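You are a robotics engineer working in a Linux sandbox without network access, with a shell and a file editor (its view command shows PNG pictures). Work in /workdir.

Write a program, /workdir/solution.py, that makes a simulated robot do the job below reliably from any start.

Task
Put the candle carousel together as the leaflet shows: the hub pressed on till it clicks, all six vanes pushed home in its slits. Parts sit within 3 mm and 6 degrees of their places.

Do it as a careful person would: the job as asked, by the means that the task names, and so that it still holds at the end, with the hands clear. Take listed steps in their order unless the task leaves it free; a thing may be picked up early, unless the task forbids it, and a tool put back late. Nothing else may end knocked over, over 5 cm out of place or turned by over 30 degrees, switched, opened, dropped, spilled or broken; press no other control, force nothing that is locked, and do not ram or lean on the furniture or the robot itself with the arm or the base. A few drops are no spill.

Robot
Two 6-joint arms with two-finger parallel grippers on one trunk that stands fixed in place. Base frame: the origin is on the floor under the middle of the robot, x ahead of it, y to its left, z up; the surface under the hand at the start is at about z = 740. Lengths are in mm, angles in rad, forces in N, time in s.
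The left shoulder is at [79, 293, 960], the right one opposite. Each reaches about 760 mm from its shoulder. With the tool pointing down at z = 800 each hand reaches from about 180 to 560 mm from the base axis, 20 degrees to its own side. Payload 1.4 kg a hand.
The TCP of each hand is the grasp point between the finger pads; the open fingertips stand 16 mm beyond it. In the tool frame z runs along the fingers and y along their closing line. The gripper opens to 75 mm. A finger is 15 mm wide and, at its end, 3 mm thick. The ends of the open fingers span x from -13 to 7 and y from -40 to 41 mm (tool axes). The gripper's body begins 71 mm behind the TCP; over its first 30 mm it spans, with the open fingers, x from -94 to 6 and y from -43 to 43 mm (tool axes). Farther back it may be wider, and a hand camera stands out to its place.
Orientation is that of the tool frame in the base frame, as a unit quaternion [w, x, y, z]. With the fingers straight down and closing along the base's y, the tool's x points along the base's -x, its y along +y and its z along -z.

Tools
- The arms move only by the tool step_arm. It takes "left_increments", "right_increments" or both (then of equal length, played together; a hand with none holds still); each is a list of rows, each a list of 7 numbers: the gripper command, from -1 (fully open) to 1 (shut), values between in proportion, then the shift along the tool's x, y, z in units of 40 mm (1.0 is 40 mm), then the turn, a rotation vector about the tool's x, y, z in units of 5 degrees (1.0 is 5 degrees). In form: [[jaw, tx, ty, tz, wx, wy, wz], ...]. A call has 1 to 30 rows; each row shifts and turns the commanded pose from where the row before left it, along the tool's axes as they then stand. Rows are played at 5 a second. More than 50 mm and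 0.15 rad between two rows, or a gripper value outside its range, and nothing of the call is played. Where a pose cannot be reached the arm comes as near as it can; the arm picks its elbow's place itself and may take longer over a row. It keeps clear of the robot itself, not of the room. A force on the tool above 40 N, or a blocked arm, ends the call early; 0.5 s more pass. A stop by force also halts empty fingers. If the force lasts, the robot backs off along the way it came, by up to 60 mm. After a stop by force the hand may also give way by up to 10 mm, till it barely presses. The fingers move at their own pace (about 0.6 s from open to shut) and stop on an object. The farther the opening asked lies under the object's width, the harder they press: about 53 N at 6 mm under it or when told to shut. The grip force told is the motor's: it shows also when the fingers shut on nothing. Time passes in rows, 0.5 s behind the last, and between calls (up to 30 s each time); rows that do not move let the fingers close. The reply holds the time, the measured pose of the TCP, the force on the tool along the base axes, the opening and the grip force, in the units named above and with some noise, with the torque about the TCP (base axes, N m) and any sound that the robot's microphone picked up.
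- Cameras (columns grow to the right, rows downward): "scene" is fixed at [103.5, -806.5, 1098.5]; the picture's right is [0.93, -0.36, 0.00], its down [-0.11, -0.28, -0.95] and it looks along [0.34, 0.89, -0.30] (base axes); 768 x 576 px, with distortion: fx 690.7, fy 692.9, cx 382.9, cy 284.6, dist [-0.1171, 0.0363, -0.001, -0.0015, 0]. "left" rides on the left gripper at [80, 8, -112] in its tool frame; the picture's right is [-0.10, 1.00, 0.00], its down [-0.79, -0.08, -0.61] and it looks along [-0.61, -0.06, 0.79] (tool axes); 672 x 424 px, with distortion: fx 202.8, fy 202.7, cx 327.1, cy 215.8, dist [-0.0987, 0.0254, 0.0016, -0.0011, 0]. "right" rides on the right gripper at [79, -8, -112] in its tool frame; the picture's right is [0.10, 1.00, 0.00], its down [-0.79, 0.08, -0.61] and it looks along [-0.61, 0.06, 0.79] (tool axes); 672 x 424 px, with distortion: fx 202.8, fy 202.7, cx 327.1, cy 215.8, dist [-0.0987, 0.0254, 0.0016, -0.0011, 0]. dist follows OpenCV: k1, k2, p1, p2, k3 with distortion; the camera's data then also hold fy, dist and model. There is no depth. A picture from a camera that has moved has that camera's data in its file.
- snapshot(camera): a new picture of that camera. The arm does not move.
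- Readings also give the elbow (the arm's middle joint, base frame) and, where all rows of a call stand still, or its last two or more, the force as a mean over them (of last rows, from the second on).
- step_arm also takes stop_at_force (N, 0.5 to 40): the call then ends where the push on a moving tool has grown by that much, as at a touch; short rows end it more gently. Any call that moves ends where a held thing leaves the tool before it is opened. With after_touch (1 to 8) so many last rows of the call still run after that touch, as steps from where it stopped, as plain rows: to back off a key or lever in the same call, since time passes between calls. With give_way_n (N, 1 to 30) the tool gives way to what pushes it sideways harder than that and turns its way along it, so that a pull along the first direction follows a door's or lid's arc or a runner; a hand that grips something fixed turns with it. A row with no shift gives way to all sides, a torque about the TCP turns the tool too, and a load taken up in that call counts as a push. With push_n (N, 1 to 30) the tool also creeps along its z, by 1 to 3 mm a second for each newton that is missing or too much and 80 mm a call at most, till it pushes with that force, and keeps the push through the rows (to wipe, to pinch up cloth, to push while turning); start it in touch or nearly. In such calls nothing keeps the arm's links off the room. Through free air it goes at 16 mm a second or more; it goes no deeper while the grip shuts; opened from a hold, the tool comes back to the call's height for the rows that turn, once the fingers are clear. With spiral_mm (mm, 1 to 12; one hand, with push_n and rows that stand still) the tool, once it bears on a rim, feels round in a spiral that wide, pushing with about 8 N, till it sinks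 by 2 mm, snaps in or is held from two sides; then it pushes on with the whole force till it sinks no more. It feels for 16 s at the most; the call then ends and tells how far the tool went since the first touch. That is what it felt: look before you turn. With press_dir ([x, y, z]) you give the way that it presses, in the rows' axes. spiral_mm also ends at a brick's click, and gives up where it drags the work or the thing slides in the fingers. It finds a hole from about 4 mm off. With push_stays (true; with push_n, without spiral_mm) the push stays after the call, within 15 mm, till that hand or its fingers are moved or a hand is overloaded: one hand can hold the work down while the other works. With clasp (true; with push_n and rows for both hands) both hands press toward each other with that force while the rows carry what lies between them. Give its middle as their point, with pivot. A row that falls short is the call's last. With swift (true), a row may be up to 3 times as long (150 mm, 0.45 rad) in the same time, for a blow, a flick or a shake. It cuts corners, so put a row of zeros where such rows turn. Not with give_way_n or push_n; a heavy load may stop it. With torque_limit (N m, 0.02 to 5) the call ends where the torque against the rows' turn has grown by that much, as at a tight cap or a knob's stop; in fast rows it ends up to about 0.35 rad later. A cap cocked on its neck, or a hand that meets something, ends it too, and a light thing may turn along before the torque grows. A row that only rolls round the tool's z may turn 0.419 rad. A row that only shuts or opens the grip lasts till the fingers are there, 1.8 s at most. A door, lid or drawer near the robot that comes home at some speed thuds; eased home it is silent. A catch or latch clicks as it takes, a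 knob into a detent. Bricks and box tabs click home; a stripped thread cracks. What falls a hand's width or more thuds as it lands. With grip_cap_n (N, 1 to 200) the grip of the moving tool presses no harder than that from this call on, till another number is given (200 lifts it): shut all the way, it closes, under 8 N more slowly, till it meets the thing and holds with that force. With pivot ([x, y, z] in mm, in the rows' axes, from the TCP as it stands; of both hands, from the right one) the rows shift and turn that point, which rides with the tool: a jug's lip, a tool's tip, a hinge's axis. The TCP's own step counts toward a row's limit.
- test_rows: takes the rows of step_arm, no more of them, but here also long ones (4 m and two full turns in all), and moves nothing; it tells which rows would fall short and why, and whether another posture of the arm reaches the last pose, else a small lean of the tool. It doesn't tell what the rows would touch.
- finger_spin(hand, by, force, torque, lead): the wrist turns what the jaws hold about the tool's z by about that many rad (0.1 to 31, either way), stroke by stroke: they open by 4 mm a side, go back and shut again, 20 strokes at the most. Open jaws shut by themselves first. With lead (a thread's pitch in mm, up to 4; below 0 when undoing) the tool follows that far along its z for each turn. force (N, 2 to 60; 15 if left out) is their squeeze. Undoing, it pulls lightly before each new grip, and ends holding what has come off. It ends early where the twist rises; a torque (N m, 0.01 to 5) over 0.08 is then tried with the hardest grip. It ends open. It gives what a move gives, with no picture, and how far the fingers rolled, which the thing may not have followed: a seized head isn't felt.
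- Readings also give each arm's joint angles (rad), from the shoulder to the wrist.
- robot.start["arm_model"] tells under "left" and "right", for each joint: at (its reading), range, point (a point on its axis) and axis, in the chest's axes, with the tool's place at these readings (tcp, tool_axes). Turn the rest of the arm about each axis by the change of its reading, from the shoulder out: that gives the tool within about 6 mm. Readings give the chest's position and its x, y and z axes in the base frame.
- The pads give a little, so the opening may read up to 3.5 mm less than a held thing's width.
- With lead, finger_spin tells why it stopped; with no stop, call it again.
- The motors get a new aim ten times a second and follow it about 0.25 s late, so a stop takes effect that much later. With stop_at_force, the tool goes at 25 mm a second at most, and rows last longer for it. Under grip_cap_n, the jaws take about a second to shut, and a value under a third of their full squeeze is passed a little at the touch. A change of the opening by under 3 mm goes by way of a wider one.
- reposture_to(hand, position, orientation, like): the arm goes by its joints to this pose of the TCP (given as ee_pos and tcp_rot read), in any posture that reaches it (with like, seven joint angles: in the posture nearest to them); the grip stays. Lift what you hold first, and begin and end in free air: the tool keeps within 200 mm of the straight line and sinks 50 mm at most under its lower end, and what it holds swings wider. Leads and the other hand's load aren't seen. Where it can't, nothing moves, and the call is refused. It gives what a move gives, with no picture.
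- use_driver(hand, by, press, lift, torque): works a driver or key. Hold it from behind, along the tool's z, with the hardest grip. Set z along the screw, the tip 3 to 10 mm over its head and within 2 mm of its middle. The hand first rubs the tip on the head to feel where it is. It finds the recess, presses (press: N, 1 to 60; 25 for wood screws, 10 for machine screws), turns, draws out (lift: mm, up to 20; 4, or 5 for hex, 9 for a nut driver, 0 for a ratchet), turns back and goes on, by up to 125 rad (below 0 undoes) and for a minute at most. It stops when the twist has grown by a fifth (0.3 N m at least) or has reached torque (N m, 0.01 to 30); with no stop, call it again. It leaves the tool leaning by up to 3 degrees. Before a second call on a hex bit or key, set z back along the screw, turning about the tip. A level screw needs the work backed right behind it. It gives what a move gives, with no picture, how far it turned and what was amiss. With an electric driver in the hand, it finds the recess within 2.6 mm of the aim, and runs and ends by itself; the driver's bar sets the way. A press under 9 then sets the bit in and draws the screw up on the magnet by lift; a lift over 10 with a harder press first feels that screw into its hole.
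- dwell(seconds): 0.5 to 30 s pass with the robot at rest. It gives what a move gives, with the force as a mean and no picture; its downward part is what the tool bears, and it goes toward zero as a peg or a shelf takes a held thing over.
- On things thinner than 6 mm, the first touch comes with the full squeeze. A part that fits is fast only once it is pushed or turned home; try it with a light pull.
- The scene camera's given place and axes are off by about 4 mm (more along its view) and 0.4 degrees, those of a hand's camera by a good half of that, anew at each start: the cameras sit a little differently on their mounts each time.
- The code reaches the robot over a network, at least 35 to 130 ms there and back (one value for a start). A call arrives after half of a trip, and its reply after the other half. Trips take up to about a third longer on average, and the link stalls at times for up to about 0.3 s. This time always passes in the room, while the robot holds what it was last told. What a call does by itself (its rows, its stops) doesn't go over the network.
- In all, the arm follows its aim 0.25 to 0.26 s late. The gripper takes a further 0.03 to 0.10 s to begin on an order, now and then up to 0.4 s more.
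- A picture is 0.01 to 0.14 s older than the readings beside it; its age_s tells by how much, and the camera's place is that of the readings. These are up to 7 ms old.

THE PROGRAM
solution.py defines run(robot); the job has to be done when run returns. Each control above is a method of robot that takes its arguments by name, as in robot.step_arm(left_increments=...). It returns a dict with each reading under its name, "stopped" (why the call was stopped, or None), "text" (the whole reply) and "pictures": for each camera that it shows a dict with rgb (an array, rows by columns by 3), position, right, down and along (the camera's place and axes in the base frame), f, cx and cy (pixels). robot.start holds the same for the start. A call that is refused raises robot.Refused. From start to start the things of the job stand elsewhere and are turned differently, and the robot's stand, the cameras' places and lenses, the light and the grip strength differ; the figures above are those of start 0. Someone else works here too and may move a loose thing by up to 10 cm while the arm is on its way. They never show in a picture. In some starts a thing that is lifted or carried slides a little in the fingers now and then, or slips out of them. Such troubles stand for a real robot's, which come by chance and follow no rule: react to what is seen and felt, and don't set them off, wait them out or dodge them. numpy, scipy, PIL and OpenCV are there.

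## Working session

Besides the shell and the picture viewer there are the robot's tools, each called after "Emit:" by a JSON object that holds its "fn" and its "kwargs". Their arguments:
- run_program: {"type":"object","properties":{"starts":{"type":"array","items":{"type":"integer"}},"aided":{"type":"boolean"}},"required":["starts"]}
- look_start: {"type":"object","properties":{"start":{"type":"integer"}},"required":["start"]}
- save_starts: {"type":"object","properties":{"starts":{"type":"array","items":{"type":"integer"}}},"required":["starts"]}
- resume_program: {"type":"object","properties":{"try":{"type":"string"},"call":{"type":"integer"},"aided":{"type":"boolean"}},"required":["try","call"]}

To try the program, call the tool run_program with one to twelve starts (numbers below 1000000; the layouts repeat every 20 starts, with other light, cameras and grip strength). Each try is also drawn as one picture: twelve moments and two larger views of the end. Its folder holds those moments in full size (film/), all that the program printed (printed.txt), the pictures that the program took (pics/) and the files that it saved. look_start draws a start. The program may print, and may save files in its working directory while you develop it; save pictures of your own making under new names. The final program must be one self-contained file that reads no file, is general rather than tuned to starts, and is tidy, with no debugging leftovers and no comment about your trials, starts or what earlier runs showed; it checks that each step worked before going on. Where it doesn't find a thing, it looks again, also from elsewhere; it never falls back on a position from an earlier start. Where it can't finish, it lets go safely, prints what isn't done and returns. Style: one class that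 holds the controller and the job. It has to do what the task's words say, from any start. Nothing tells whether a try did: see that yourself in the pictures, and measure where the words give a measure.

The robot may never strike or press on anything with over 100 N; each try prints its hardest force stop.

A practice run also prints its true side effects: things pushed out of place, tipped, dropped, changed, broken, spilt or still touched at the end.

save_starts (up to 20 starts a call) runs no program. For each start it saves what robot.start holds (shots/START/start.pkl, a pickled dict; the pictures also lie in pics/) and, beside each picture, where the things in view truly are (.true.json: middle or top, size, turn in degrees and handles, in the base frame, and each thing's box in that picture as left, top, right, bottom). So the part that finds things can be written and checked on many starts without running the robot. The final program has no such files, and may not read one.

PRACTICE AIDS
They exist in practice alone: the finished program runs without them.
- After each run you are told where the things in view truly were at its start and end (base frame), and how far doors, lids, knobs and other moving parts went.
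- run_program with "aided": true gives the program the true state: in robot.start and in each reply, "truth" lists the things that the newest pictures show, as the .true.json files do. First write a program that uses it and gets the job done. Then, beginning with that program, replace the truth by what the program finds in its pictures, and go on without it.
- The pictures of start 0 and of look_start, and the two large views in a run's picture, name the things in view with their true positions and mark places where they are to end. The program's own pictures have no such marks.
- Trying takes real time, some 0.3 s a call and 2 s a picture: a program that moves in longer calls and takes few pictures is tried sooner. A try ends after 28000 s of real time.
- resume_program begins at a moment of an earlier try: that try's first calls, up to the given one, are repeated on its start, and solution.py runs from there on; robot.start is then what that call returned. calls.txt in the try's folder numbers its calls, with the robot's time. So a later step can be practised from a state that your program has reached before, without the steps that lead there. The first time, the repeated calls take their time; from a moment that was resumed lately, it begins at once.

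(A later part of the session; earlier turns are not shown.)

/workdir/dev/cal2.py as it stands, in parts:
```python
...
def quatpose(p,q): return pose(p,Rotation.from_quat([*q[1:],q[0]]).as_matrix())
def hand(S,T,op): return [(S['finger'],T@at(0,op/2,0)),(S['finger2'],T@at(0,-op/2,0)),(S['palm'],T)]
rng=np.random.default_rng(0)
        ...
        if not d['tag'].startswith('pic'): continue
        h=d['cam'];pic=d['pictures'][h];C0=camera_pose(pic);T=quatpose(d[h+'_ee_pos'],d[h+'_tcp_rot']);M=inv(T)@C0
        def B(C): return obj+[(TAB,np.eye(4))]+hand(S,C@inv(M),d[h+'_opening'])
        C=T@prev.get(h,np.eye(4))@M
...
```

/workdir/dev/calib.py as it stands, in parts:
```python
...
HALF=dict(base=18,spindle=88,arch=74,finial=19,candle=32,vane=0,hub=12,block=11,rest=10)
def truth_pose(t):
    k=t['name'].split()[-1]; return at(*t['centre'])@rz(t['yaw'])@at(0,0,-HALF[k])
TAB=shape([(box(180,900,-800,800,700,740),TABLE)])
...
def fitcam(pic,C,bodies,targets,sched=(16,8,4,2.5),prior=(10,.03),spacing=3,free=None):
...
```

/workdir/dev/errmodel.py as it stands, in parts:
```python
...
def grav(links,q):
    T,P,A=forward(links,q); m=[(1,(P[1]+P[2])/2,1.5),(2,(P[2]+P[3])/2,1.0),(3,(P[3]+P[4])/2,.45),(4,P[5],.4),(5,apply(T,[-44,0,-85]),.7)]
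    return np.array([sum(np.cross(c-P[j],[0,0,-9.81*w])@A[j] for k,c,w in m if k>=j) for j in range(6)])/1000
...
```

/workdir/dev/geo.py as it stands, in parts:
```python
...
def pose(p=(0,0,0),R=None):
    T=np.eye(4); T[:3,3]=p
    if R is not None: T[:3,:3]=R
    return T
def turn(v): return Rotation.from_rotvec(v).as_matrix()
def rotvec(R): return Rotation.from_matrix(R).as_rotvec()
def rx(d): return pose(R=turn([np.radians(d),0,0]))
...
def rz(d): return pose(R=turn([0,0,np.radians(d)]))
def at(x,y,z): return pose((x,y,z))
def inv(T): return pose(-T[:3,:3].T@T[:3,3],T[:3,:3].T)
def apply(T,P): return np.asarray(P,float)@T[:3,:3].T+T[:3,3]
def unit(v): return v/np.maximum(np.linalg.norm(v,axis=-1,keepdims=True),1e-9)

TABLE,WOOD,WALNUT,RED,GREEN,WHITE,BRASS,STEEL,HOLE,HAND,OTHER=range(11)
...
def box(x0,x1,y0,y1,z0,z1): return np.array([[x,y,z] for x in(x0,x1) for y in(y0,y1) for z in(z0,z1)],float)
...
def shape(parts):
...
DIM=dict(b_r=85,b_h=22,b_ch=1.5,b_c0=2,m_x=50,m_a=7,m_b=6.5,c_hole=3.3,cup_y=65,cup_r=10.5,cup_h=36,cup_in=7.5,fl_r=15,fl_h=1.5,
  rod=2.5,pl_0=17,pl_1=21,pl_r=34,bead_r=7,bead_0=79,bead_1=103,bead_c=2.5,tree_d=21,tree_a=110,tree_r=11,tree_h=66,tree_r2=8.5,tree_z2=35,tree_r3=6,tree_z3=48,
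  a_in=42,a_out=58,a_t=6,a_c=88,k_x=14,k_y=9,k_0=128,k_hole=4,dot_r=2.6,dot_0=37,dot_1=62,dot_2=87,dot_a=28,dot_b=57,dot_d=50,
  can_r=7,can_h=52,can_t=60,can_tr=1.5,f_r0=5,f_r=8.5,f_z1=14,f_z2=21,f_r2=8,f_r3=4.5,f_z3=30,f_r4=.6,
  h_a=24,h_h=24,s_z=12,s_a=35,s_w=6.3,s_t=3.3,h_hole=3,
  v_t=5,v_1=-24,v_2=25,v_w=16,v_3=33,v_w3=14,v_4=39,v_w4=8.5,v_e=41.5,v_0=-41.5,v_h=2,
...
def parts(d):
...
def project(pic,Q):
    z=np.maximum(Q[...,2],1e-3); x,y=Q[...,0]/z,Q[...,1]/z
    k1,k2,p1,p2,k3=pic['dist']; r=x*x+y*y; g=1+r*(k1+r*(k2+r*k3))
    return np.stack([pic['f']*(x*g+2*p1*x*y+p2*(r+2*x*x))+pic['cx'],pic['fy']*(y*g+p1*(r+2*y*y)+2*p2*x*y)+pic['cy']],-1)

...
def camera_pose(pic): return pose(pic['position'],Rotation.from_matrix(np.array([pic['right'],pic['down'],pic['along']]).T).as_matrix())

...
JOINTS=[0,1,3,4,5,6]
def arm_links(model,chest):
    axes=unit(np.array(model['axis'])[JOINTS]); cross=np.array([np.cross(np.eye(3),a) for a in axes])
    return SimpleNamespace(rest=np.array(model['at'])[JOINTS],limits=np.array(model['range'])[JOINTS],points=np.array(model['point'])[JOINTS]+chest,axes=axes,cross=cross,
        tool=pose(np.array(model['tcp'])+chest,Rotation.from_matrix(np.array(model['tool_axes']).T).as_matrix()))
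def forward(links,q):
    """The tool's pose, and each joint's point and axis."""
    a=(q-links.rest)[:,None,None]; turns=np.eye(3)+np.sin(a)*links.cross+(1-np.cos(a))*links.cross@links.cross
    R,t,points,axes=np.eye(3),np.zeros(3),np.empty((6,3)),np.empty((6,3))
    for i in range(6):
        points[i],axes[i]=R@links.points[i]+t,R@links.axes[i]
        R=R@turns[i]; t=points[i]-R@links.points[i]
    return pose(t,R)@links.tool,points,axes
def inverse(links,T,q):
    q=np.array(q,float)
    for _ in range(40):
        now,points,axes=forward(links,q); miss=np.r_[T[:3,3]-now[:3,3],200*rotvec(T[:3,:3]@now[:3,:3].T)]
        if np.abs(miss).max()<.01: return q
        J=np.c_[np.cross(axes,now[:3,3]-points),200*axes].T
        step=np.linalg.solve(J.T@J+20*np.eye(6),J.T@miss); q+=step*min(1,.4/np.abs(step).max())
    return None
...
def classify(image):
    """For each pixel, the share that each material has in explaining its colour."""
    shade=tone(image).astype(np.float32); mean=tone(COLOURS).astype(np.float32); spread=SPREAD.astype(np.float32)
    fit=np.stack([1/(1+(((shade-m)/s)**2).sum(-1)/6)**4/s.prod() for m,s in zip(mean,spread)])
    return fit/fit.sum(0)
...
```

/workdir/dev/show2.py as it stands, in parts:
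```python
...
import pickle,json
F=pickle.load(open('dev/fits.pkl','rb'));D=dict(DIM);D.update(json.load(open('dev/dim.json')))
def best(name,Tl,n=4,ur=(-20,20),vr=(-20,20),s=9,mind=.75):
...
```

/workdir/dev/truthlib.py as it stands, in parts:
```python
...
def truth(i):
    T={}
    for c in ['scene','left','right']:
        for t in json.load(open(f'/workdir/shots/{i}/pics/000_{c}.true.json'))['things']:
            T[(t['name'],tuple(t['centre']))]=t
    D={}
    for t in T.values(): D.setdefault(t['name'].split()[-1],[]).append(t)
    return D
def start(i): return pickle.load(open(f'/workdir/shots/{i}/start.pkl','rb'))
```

```bash
cd /workdir; cat > dev/stiff.py <<'EOF'
import sys; sys.path.insert(0,'/workdir/dev')
from calib import *
from cal2 import quatpose
import pickle
L=pickle.load(open('runs/004_start0/log.pkl','rb'));h='left';lk=arm_links(L[0]['arm_model'][h],np.array([0,0,960.]))
def st(d,h,lk):
    T=quatpose(d[h+'_ee_pos'],d[h+'_tcp_rot']);q=inverse(lk,T,np.array(d[h+'_joint angles'])[JOINTS]);_,P,A=forward(lk,q)
    return q,inverse(lk,d['cmd'][h],q),np.cross(A,T[:3,3]-P)@d[h+'_contact_force']/1000+A@d[h+'_wrist_torque']
R=[st(d,h,lk) for d in L if d.get('hand')==h]
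for rng in(range(1,7),range(21,29)):
    X=np.array([R[i][0]-R[i][1] for i in rng]);Y=np.array([R[i][2] for i in rng])
    print([np.polyfit(X[:,j],Y[:,j],1).round(1).tolist() for j in range(6)])
for run in('003_start0','003_start13'):
  L=pickle.load(open(f'runs/{run}/log.pkl','rb'))
  for h in('left','right'):
    lk=arm_links(L[0]['arm_model'][h],np.array([0,0,960.]));R=[st(d,h,lk) for d,e in zip(L,L[1:]) if d.get('hand')==h and e['tag'].startswith('pic')]
    Q=np.array([r[0] for r in R]);E=np.array([r[0]-r[1] for r in R])[1:]*1000;S=np.sign(np.diff(np.array([r[1] for r in R]),axis=0));Y=np.array([r[2] for r in R])[1:]
    print(run,h,'mean',E.mean(0),'sd',E.std(0),'dir',(E*S).mean(0)); print('     k',[round(np.polyfit(E[:,j]/1000,Y[:,j],1)[0]) for j in range(6)],Y.std(0))
EOF
timeout 100 python3 dev/stiff.py
```

```text
[[-53.8, -0.2], [461.7, 1.2], [276.3, -0.9], [14.9, -0.2], [-1.5, 0.0], [-0.9, -0.0]]
[[167.7, 0.3], [282.8, 0.8], [194.2, 0.9], [17.7, 0.2], [18.3, 0.1], [7.9, -0.0]]
003_start0 left mean [-1.4  -0.74  1.84 -1.65 -1.43 -1.66] sd [2.59 5.15 6.04 6.01 4.61 5.26] dir [ 0.38 -3.34 -1.67 -3.27 -3.49 -3.43]
     k [-17, -56, 57, -66, 6, 7] [0.32 0.49 1.29 0.99 0.13 0.1 ]
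003_start0 right mean [ 1.34 -1.45  1.88  0.18 -0.58  0.56] sd [ 1.94  7.18 10.91  7.98  3.42  5.02] dir [-1.2  -2.82 -1.76 -3.91 -1.83 -4.48]
     k [4, -36, 49, -69, 7, 5] [0.24 0.5  1.15 0.89 0.11 0.1 ]
003_start13 left mean [  1.94   1.31  -0.68 -18.12  -0.81  -0.19] sd [ 1.77  4.64  7.01 59.27  5.25  6.5 ] dir [-0.79 -1.91 -1.94 -9.44 -3.61 -4.67]
     k [41, -9, -7, -13, 14, 0] [0.31 0.96 1.63 1.2  0.13 0.13]
003_start13 right mean [-0.72  2.63 -1.88  3.01 -1.57 -1.33] sd [2.19 4.47 6.32 6.15 4.99 5.09] dir [ 0.54 -2.35 -0.8  -2.91 -4.32 -3.6 ]
     k [38, 9, -41, -26, -3, 11] [0.3  0.68 1.28 0.93 0.12 0.12]
```

```bash
cd /workdir; cat >> dev/stiff.py <<'EOF'
L=pickle.load(open('runs/003_start13/log.pkl','rb'));h='left';lk=arm_links(L[0]['arm_model'][h],np.array([0,0,960.]))
print('----')
for d in L[:32]:
    if d.get('hand')==h: q,qc,t=st(d,h,lk); print(q,((q-qc)*1000).round(0),t,d[h+'_contact_force'])
L=pickle.load(open('runs/004_start0/log.pkl','rb'));lk=arm_links(L[0]['arm_model'][h],np.array([0,0,960.]))
R=[st(d,h,lk) for d in L if d.get('hand')==h]
for i in list(range(1,7))+list(range(22,28)): print(((R[i][0]-R[i][1])*1000).round(0),R[i][2])
EOF
timeout 100 python3 dev/stiff.py | sed -n '/----/,$p'
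```

```text
----
[ 0.69  0.56  1.41  0.87  1.57 -0.04] [ 2.  6. -9. 11.  1.  7.] [-0.44  0.75  1.71  1.24  0.19  0.02] [-3.3, 3.8, -1.1]
[0.21 1.02 0.63 1.23 1.58 0.58] [   3.    7.   -8. -214.    0.   -3.] [ 0.47  3.4   3.75  2.35  0.01 -0.44] [-15.6, 3.2, -8.3]
[ 0.61  0.53  1.33  0.93  1.45 -0.49] [-1.  5. -3.  8.  3.  6.] [-0.31 -0.57 -1.59 -1.24  0.13 -0.08] [4.6, -2.5, 1.2]
[-0.    0.12  2.05  0.49  1.12 -0.41] [ 2.  8. -4.  8.  6. -4.] [-0.27 -0.27 -1.46 -0.98  0.15 -0.12] [4.6, 0.1, 0.3]
[-0.02  0.35  1.5   0.83  1.52  0.49] [ 5.  1. -4.  1.  0. -2.] [ 0.24  1.06  1.96  1.24 -0.01 -0.12] [-4.6, -0.3, -2.7]
[0.56 0.85 0.62 1.26 1.58 0.08] [   3.   -6.   18. -163.   -2.   11.] [ 0.2   2.26  2.72  1.89 -0.09  0.01] [-9.6, 5.6, -7.4]
[0.56 0.87 0.58 1.25 1.59 0.07] [   1.    8.  -21. -174.    0.   -1.] [-0.04  2.24  2.86  2.13  0.08 -0.07] [-11.1, 7.1, -8.1]
[ 0.54  0.31  1.8   0.36  1.24 -0.65] [ 5.  3. -5. 10.  8. 10.] [ 0.06 -0.41 -1.5  -0.99 -0.01 -0.1 ] [3.7, -2.7, 0.7]
[0.28 0.6  1.09 1.14 1.71 0.12] [ 3.  3. -1. -2. -6. -9.] [ 0.71 -0.58 -1.35 -1.13 -0.24  0.05] [3.9, -2.5, 1.4]
[ 0.66  0.52  1.38  0.71  1.42 -0.78] [ 1.  6. -2.  3.  2.  4.] [-0.37  0.07 -0.37 -0.38  0.13 -0.09] [1.9, -0.5, -0.2]
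[ 0.24  0.42  1.66  1.03  1.57 -0.62] [ 4.  3.  1.  3. -4. -3.] [ 0.15  0.42  0.25 -0.09 -0.17  0.01] [0.0, -0.4, -1.4]
[0.09 0.35 1.49 0.94 1.77 0.98] [ 3.  2.  2. -1. -2. -6.] [ 0.29 -0.22 -1.54 -1.33 -0.16  0.18] [5.5, -1.1, 0.7]
[ 0.74  0.82  1.1   1.1   1.5  -0.7 ] [ 2. -9. 10. -8.  1.  8.] [ 0.04  0.83  1.88  1.55 -0.02  0.2 ] [-5.0, 4.1, -0.6]
[ 0.74  0.83  1.09  1.11  1.49 -0.72] [ 1.  4. -3.  7. -8. -6.] [ 0.05 -0.29 -1.29 -1.24 -0.05 -0.17] [3.9, -3.4, -0.4]
[ 0.66  0.71  1.06  1.11  1.59 -0.5 ] [ 1.  5.  3.  3. -7. -9.] [-0.37  1.47  1.07  0.27  0.04 -0.02] [-0.1, 1.1, -3.2]
[ 1. -7.  2.  4. -3. -2.] [-0.2  -0.62 -0.44 -0.11  0.05 -0.02]
[-2. -3. -3.  4. -3. -2.] [-0.15 -0.6  -0.54 -0.18  0.02  0.01]
[ 0. -8. -0.  3. -3. -1.] [-0.31 -3.24 -1.72 -0.35  0.09 -0.05]
[ -1. -16.  -4.   3.  -3.  -0.] [ 0.02 -5.89 -1.82  0.17 -0.04  0.  ]
[  0. -21.  -8.  -5.  -1.  -1.] [-0.08 -8.64 -3.23 -0.24  0.03 -0.02]
[  0. -24.  -9. -26.  -4.  -2.] [-0.23 -9.86 -3.84 -0.54  0.11 -0.06]
[-1. -4. -3.  3. -2.  9.] [ 0.16 -0.13  0.65  0.38 -0.07  0.06]
[ -0.  -9.   2.  14. -10.  11.] [ 0.18 -1.4   0.85  0.64 -0.    0.03]
[  2. -10.   1.  43. -20.  15.] [ 0.86 -1.94  1.43  1.18 -0.32  0.07]
[  5. -14.  -0.  73. -27.  21.] [ 0.83 -3.2   1.47  1.5  -0.33  0.09]
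[  5. -20.   2.  98. -38.  22.] [ 1.55 -5.44  1.12  1.82 -0.67  0.15]
[ -3.  -2.  -4.  14. -12.   2.] [-0.32  0.28 -0.5  -0.31  0.14 -0.11]
```

```bash
cd /workdir; cat > dev/err2.py <<'EOF'
import sys; sys.path.insert(0,'/workdir/dev')
from calib import *
import pickle
from scipy.optimize import least_squares
F=pickle.load(open('dev/fits.pkl','rb'))
G=[f for f in F if f['run']=='runs/003_start13' and f['h']=='left']
L=G[0]['links']
def res(x,full=False):
    out=[]
    for f in G:
        T=forward(L,f['q']+x[:6])[0]@pose(x[6:9],turn(x[9:12]));U=f['C']@inv(f['M'])
        out.append(np.r_[U[:3,3]-T[:3,3],200*rotvec(U[:3,:3]@T[:3,:3].T)])
    return np.array(out) if full else np.r_[np.ravel(out),x[6:9]/3,x[9:12]*200]
x=least_squares(res,np.zeros(12),loss='soft_l1').x;print(np.degrees(x[:6]),x[6:9],np.degrees(x[9:]))
for f,r in zip(G,res(x,True)):
    U=f['C']@inv(f['M'])@inv(pose(x[6:9],turn(x[9:12])));qt=inverse(L,U,f['q'])
    print(f['j'],f['q'],'cmd4 %.2f'%inverse(L,f['cmd'],f['q'])[3],np.degrees(qt-f['q']).round(1),r.round(1),U[:3,3].round())
EOF
timeout 100 python3 dev/err2.py
```

```text
[-0.64  6.47 -6.88  7.51  2.32 -2.26] [ 2.78  4.22 -7.18] [ 0.25  0.5  -0.02]
3 [ 0.69  0.56  1.41  0.87  1.57 -0.04] cmd4 0.86 [-1.1  7.  -8.3  8.6  2.5 -2.6] [3.7 2.3 2.4 1.1 0.3 0.6] [408.  39. 888.]
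13 [0.56 0.85 0.62 1.26 1.58 0.08] cmd4 1.43 [ -0.3  14.  -20.1  15.3   2.5  -2. ] [-1.6 -1.7 -6.7  4.1  5.8  0.2] [487.  43. 946.]
15 [0.56 0.87 0.58 1.25 1.59 0.07] cmd4 1.43 [ -0.3   8.6 -11.8   9.8   2.7  -2. ] [ 0.9 -3.6  3.2 -0.1 -1.9 -0. ] [498.  38. 960.]
17 [ 0.54  0.31  1.8   0.36  1.24 -0.65] cmd4 0.35 [-0.2  6.7 -6.4  7.2  2.1 -1.9] [-3.6 -3.  -3.7 -0.3  1.9 -0.8] [448.  43. 901.]
19 [0.28 0.6  1.09 1.14 1.71 0.12] cmd4 1.14 [  0.6   8.7 -11.6  10.2   2.6  -1.2] [  3.1 -11.1   4.3   0.1  -0.2  -0.8] [497. 195. 954.]
21 [ 0.66  0.52  1.38  0.71  1.42 -0.78] cmd4 0.71 [-0.9  6.9 -7.6  8.2  2.  -2.3] [ 0.8  1.  -0.3 -0.1  1.7  0.3] [463.  12. 918.]
23 [ 0.24  0.42  1.66  1.03  1.57 -0.62] cmd4 1.03 [ 0.6  6.3 -6.7  6.9  2.  -0.8] [-0.5 -9.5 -0.  -1.1 -2.3  0.8] [401. 244. 889.]
27 [ 0.74  0.82  1.1   1.1   1.5  -0.7 ] cmd4 1.11 [-1.   7.1 -9.6  9.5  2.7 -2.4] [ 4.5  1.2  7.1  0.8 -1.   0.8] [417.  20. 858.]
29 [ 0.74  0.83  1.09  1.11  1.49 -0.72] cmd4 1.11 [-0.9  7.2 -9.6  9.6  2.5 -2.4] [ 3.3 -0.   6.5  0.4 -0.2  0.1] [414.  19. 855.]
31 [ 0.66  0.71  1.06  1.11  1.59 -0.5 ] cmd4 1.11 [ -0.7   7.8 -10.2   9.6   2.2  -2.4] [ 2.7 -1.7  3.9  0.   0.5 -0.2] [449.  46. 914.]
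33 [0.36 0.37 1.79 0.53 1.63 0.06] cmd4 0.53 [ 0.3  7.  -7.4  7.6  2.6 -1.6] [-0.2 -7.1 -1.2  0.  -0.  -0.7] [454. 167. 865.]
35 [ 0.69  0.34  1.59  0.75  1.58 -0.03] cmd4 0.75 [-1.   6.8 -6.6  7.2  2.2 -2.7] [ 1.5  2.3 -3.6  0.9  0.9 -0.3] [400.  44. 926.]
37 [0.13 0.13 1.89 0.77 1.7  0.94] cmd4 0.76 [ 1.3  7.3 -6.5  6.8  3.  -0.4] [ -0.3 -11.2  -6.2   0.9   0.6  -0.2] [415. 240. 915.]
39 [0.07 0.45 1.34 0.86 1.84 0.56] cmd4 0.86 [ 1.3  7.9 -9.9  9.4  2.9 -0.5] [  4.3 -16.    3.1  -0.3  -0.6  -0.9] [529. 287. 958.]
41 [ 0.67  0.2   1.69  0.66  1.49 -0.1 ] cmd4 0.65 [-0.9  6.8 -5.8  6.6  2.1 -2.6] [ 0.3  2.1 -7.1  0.9  1.3 -0.2] [393.  42. 949.]
43 [ 0.67  0.21  1.69  0.65  1.47 -0.12] cmd4 0.65 [-0.7  6.7 -5.8  6.5  2.  -2.6] [-0.7  0.7 -6.5  0.4  1.2 -1.1] [394.  37. 950.]
45 [0.92 0.33 1.64 0.65 2.16 0.25] cmd4 0.65 [-2.3  5.9 -4.7  4.5  1.7 -4.7] [ 8.5  8.9 -4.6  0.7 -0.5 -1.4] [402.  31. 941.]
51 [ 0.27  0.28  1.54  1.22  1.6  -0.13] cmd4 1.22 [ 0.8  6.8 -6.8  6.9  2.4 -0.7] [-0.1 -9.5 -2.6  0.2 -1.2  0.2] [378. 227. 961.]
53 [-0.13  0.75  0.85  1.33  1.16 -0.58] cmd4 1.33 [  2.1   8.2 -12.4  10.1   2.5   1.2] [  5.5 -22.7  10.5  -0.3  -0.2   1.6] [517. 304. 957.]
55 [ 0.75  0.61  1.15  1.29  1.52 -0.7 ] cmd4 1.29 [-1.2  6.8 -8.1  8.4  2.2 -2.6] [ 2.9  2.4  2.6 -0.2  0.4  0.8] [382.  51. 936.]
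57 [ 0.74  0.6   1.15  1.28  1.52 -0.7 ] cmd4 1.29 [-1.1  6.8 -8.1  8.4  2.2 -2.7] [ 2.9  1.9  3.1 -0.3  0.1  0. ] [386.  50. 939.]
```

```bash
cd /workdir; cat > dev/err2.py <<'EOF'
import sys; sys.path.insert(0,'/workdir/dev')
from calib import *
from errmodel import grav
import pickle
from scipy.optimize import least_squares
F=pickle.load(open('dev/fits.pkl','rb'))
for run in('runs/003_start0','runs/003_start13'):
 for h in('left','right'):
  G=[f for f in F if f['run']==run and f['h']==h];L=G[0]['links'];s0=pickle.load(open(run+'/log.pkl','rb'))[0]
  for f in G: f['g']=grav(L,f['q'])
  for gs in(1e-6,.01):
    def model(x,q,g): return pose(x[12:15])@forward(L,q+x[:6]+g*x[15:21])[0]
    def res(x,full=False):
        out=[]
        for f in G:
            T=model(x,f['q'],f['g'])@pose(x[6:9],turn(x[9:12]));U=f['C']@inv(f['M'])
            out.append(np.r_[U[:3,3]-T[:3,3],200*rotvec(U[:3,:3]@T[:3,:3].T)])
        return np.array(out) if full else np.r_[np.ravel(out),x[6:9]/4,x[9:12]*100,x[15:]/gs/2]
    x=least_squares(res,np.zeros(21),loss='soft_l1',x_scale='jac').x;r=res(x,True)
    print(run,h,np.degrees(x[:6]),'mount',x[6:9],np.degrees(x[9:12]),'shift',x[12:15],'sag',np.degrees(x[16:19]),'res',r.std(0))
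  T=model(x,L.rest,grav(L,L.rest)); print('    at start',T[:3,3]-L.tool[:3,3],np.degrees(rotvec(T[:3,:3]@L.tool[:3,:3].T)))
  if h=='left' and '13' in run: print(r.round(1)[:5])
EOF
timeout 300 python3 dev/err2.py
```

```text
runs/003_start0 left [-0.69  0.35 -0.13 -0.85 -1.76  1.03] mount [ 0.97 -1.86 -2.28] [-0.1  -0.08  0.03] shift [-3.94  1.64 -0.38] sag [0. 0. 0.] res [0.63 0.98 0.72 1.35 0.41 0.62]
runs/003_start0 left [-0.58 -0.79  0.22 -0.84 -1.69  1.13] mount [ 0.6  -1.75 -1.01] [-0.08 -0.08  0.03] shift [-2.45  1.58 -0.5 ] sag [0.07 0.01 0.27] res [0.62 0.8  0.64 1.19 0.51 0.54]
    at start [-0.67 -1.72 -0.21] [-1.85 -0.19  1.69]
runs/003_start0 right [ 0.2   0.9  -0.71 -1.24  2.83  1.93] mount [-2.67  0.2  -4.05] [-0.32 -0.14 -0.  ] shift [-7.85  2.99  0.22] sag [0. 0. 0.] res [1.12 1.07 0.76 1.37 0.55 0.62]
runs/003_start0 right [ 0.39 -0.84 -0.22 -1.1   2.93  2.1 ] mount [-3.11  0.33 -2.49] [-0.32 -0.08 -0.01] shift [-5.33  2.67 -1.63] sag [0.09 0.   0.46] res [0.77 1.09 0.6  1.17 0.57 0.66]
    at start [ 2.5   1.77 -1.83] [-1.66 -2.77 -1.76]
runs/003_start13 left [ 0.42  0.98 -2.12  8.96  2.14 -1.25] mount [ 3.05  2.38 -4.19] [-0.27  0.03 -0.03] shift [ 26.82  -6.23 -12.82] sag [0. 0. 0.] res [1.85 1.77 3.39 0.99 1.54 0.62]
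runs/003_start13 left [ 0.3  -0.9  -1.48  8.72  2.18 -1.35] mount [ 2.76  1.57 -1.63] [-0.21  0.02 -0.02] shift [ 28.36  -7.5  -12.82] sag [ 0.13 -0.04  0.83] res [1.92 1.57 3.08 0.81 1.42 0.62]
    at start [ 2.52 12.75 -1.31] [ 5.29  5.31 -1.64]
[[  1.    2.4   0.5   0.3  -0.    0.6]
 [ -6.6   4.7 -12.3   2.7   4.2   0.2]
 [ -4.2   3.   -2.5  -1.5  -3.7  -0.1]
 [ -1.   -0.4   0.4   0.3  -0.8  -0.7]
 [  0.6  -0.8   2.   -0.7  -0.8  -0.5]]
runs/003_start13 right [ 0.13  0.51  0.04 -0.52  0.92 -0.69] mount [ 3.11  2.62 -1.98] [-0.02 -0.31 -0.03] shift [-2.4   0.91  2.64] sag [0. 0. 0.] res [0.96 0.79 0.87 0.8  0.44 0.47]
runs/003_start13 right [ 0.05 -0.29 -0.68 -0.55  0.98 -0.75] mount [ 3.4   2.92 -0.8 ] [-0.12 -0.31 -0.04] shift [-2.46  1.51  1.98] sag [0.05 0.12 0.46] res [0.73 0.87 0.74 0.71 0.44 0.45]
    at start [-1.93 -2.58  2.31] [-1.12  0.12  0.79]
```

```bash
cd /workdir
cat > dev/fingers.py <<'EOF'
import sys; sys.path.insert(0,'/workdir/dev')
from calib import *
from cal2 import quatpose,hand
import json
D=dict(DIM);D.update(json.load(open('dev/dim.json')));S={k:shape(v) for k,v in parts(D).items()}
out={'left':[],'right':[]};Ms={'left':[],'right':[]}
for i in range(20):
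    s=start(i)
    for h in out:
        pic=s['pictures'][h];m=s['arm_model'][h];T=pose(s[h+'_ee_pos'],Rotation.from_matrix(np.array(m['tool_axes']).T).as_matrix());M=inv(T)@camera_pose(pic);Ms[h].append(np.r_[M[:3,3],np.degrees(rotvec(M[:3,:3]))])
        C,pts,res,W=fitcam(pic,M,hand(S,np.eye(4),s[h+'_opening']),[0,1],sched=(10,6,3,2.5),prior=(2.5,.003),spacing=2)
        out[h].append(np.r_[C[:3,3]-M[:3,3],W.mean(),s[h+'_opening']])
for h in out: print(h,np.mean(out[h],0),np.std(out[h],0),np.mean(Ms[h],0),np.std(Ms[h],0))
# leaflet
th=np.radians(62)
def leaf(p): return shape([(apply(at(0,p[0],0)@rx(p[1]),box(-210,210,0,p[2],-1.5,0)),WHITE)])
s=start(0);pic=s['pictures']['scene'];Dt=truth(0)
C=fitcam(pic,camera_pose(pic),[(S[k],truth_pose(t)) for k in HALF for t in Dt[k]]+[(TAB,np.eye(4))],range(15),prior=(4,.007))[0]
from scipy.optimize import least_squares
uv=np.array([[412,47],[1120,178],[565,1105],[50,678]])/4+[465,110]-.375
def corners(p,T): return apply(T@at(0,p[0],0)@rx(p[1]),[[-210,p[2],0],[210,p[2],0],[210,0,0],[-210,0,0]])
r=least_squares(lambda p:(project(pic,apply(inv(C),corners(p,at(724,-43,740)@rz(-98))))-uv).ravel(),[-96,60,300]);print(r.x,r.fun)
F=leaf(r.x);rng=np.random.default_rng(0)
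for i in range(20):
    pic=start(i)['pictures']['scene'];C=camera_pose(pic);im=pic['rgb'].astype(np.float32);g=cv2.GaussianBlur(im.mean(2),(0,0),1.2);tb=classify(cv2.GaussianBlur(im,(0,0),1))[TABLE]
    u=np.linspace(0,1,20)[:,None];cs=corners(r.x,np.eye(4));mid=cs.mean(0);E=np.vstack([cs[k]*(1-u)+cs[(k+1)%4]*u for k in range(4)]);n=unit(mid-E)*6
    def score(P):
        c,s_=np.cos(np.radians(P[:,2:])),np.sin(np.radians(P[:,2:]));v=[]
        for X in(E+n,E-n):
            q=project(pic,apply(inv(C),np.stack([P[:,:1]+c*X[:,0]-s_*X[:,1],P[:,1:2]+s_*X[:,0]+c*X[:,1],740+X[:,2]+0*c],-1))).astype(int);v.append((g-80*tb)[q[...,1].clip(0,575),q[...,0].clip(0,767)])
        return np.sqrt(np.clip(v[0]-v[1],0,None)).mean(1)
    P=rng.uniform([640,-250,-115],[830,300,-65],(40000,3))
    for sc in(8,4,2): b=P[np.argsort(-score(P))[:30]];P=np.repeat(b,100,0)+rng.normal(size=(3000,3))*[sc,sc,sc/4]
    b=P[score(P).argmax()];foot=corners(r.x,at(b[0],b[1],740)@rz(b[2]))[2:,:2];print(i,b.round(),foot.round().tolist(),end=' | ')
EOF
timeout 500 python3 dev/fingers.py
```

```text
left [ 0.64  0.42  0.59  0.45 74.96] [1.69 1.35 1.12 0.08 0.18] [  79.36    7.79 -111.51  -28.42  -31.38   91.77] [0.67 0.58 0.19 0.07 0.06 0.03]
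right [ 0.68 -0.23  0.5   0.46 75.02] [2.42 1.51 1.23 0.05 0.16] [  79.44   -7.73 -111.98  -30.54  -27.73   81.09] [0.24 0.22 0.18 0.07 0.05 0.04]
[-92.99  60.95 305.48] [-0.85 -0.    0.64  0.05  0.36  2.1   0.05  2.24]
0 [728. -24. -97.] [[610.0, -221.0], [662.0, 196.0]] | 1 [758.   8. -80.] [[703.0, -215.0], [630.0, 198.0]] | 2 [755.  85. -84.] [[685.0, -134.0], [641.0, 284.0]] | 3 [784.  60. -83.] [[718.0, -160.0], [665.0, 257.0]] | 4 [753. 114. -96.] [[638.0, -85.0], [683.0, 333.0]] | 5 [762. 102. -93.] [[659.0, -104.0], [679.0, 316.0]] | 6 [798.  15. -91.] [[703.0, -194.0], [707.0, 226.0]] | 7 [790.   1. -90.] [[697.0, -209.0], [697.0, 211.0]] | 8 [733. -10. -84.] [[664.0, -229.0], [618.0, 189.0]] | 9 [713. 158. -94.] [[607.0, -46.0], [634.0, 373.0]] | 10 [714. -66. -88.] [[627.0, -279.0], [615.0, 141.0]] | 11 [763.  41. -94.] [[656.0, -163.0], [684.0, 256.0]] | 12 [764. -27. -82.] [[699.0, -247.0], [643.0, 169.0]] | 13 [745. 123. -91.] [[649.0, -85.0], [656.0, 335.0]] | 14 [733. -14. -86.] [[654.0, -230.0], [626.0, 189.0]] | 15 [755.  31. -93.] [[652.0, -174.0], [673.0, 245.0]] | 16 [751.  41. -85.] [[677.0, -177.0], [640.0, 242.0]] | 17 [799.  23. -91.] [[703.0, -186.0], [709.0, 234.0]] | 18 [771.  94. -92.] [[671.0, -113.0], [685.0, 307.0]] | 19 [721.  -6. -99.] [[597.0, -199.0], [660.0, 216.0]] | 
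```

```bash
cd /workdir; ls; ls dev runs; wc -l dev/*.py
```

```text
dev
pics
runs
shots
solution.py
start0
v
dev:
ba.py
cal2.py
calib.py
dim.json
e1.py
e2.py
e3.py
err2.py
errmodel.py
fingers.py
fits.pkl
geo.py
kin0.py
mont.py
ortho.py
reach.py
show1.py
show2.py
stiff.py
truthlib.py
watchdog.py
x2.py
xlib.py

runs:
002_start0
003_start0
003_start13
003_start7
004_start0
   76 dev/ba.py
   40 dev/cal2.py
   45 dev/calib.py
   20 dev/e1.py
   31 dev/e2.py
   22 dev/e3.py
   22 dev/err2.py
   38 dev/errmodel.py
   34 dev/fingers.py
  228 dev/geo.py
   27 dev/kin0.py
   15 dev/mont.py
   15 dev/ortho.py
   16 dev/reach.py
   13 dev/show1.py
   22 dev/show2.py
   25 dev/stiff.py
   10 dev/truthlib.py
   13 dev/watchdog.py
   52 dev/x2.py
   46 dev/xlib.py
  810 total
```

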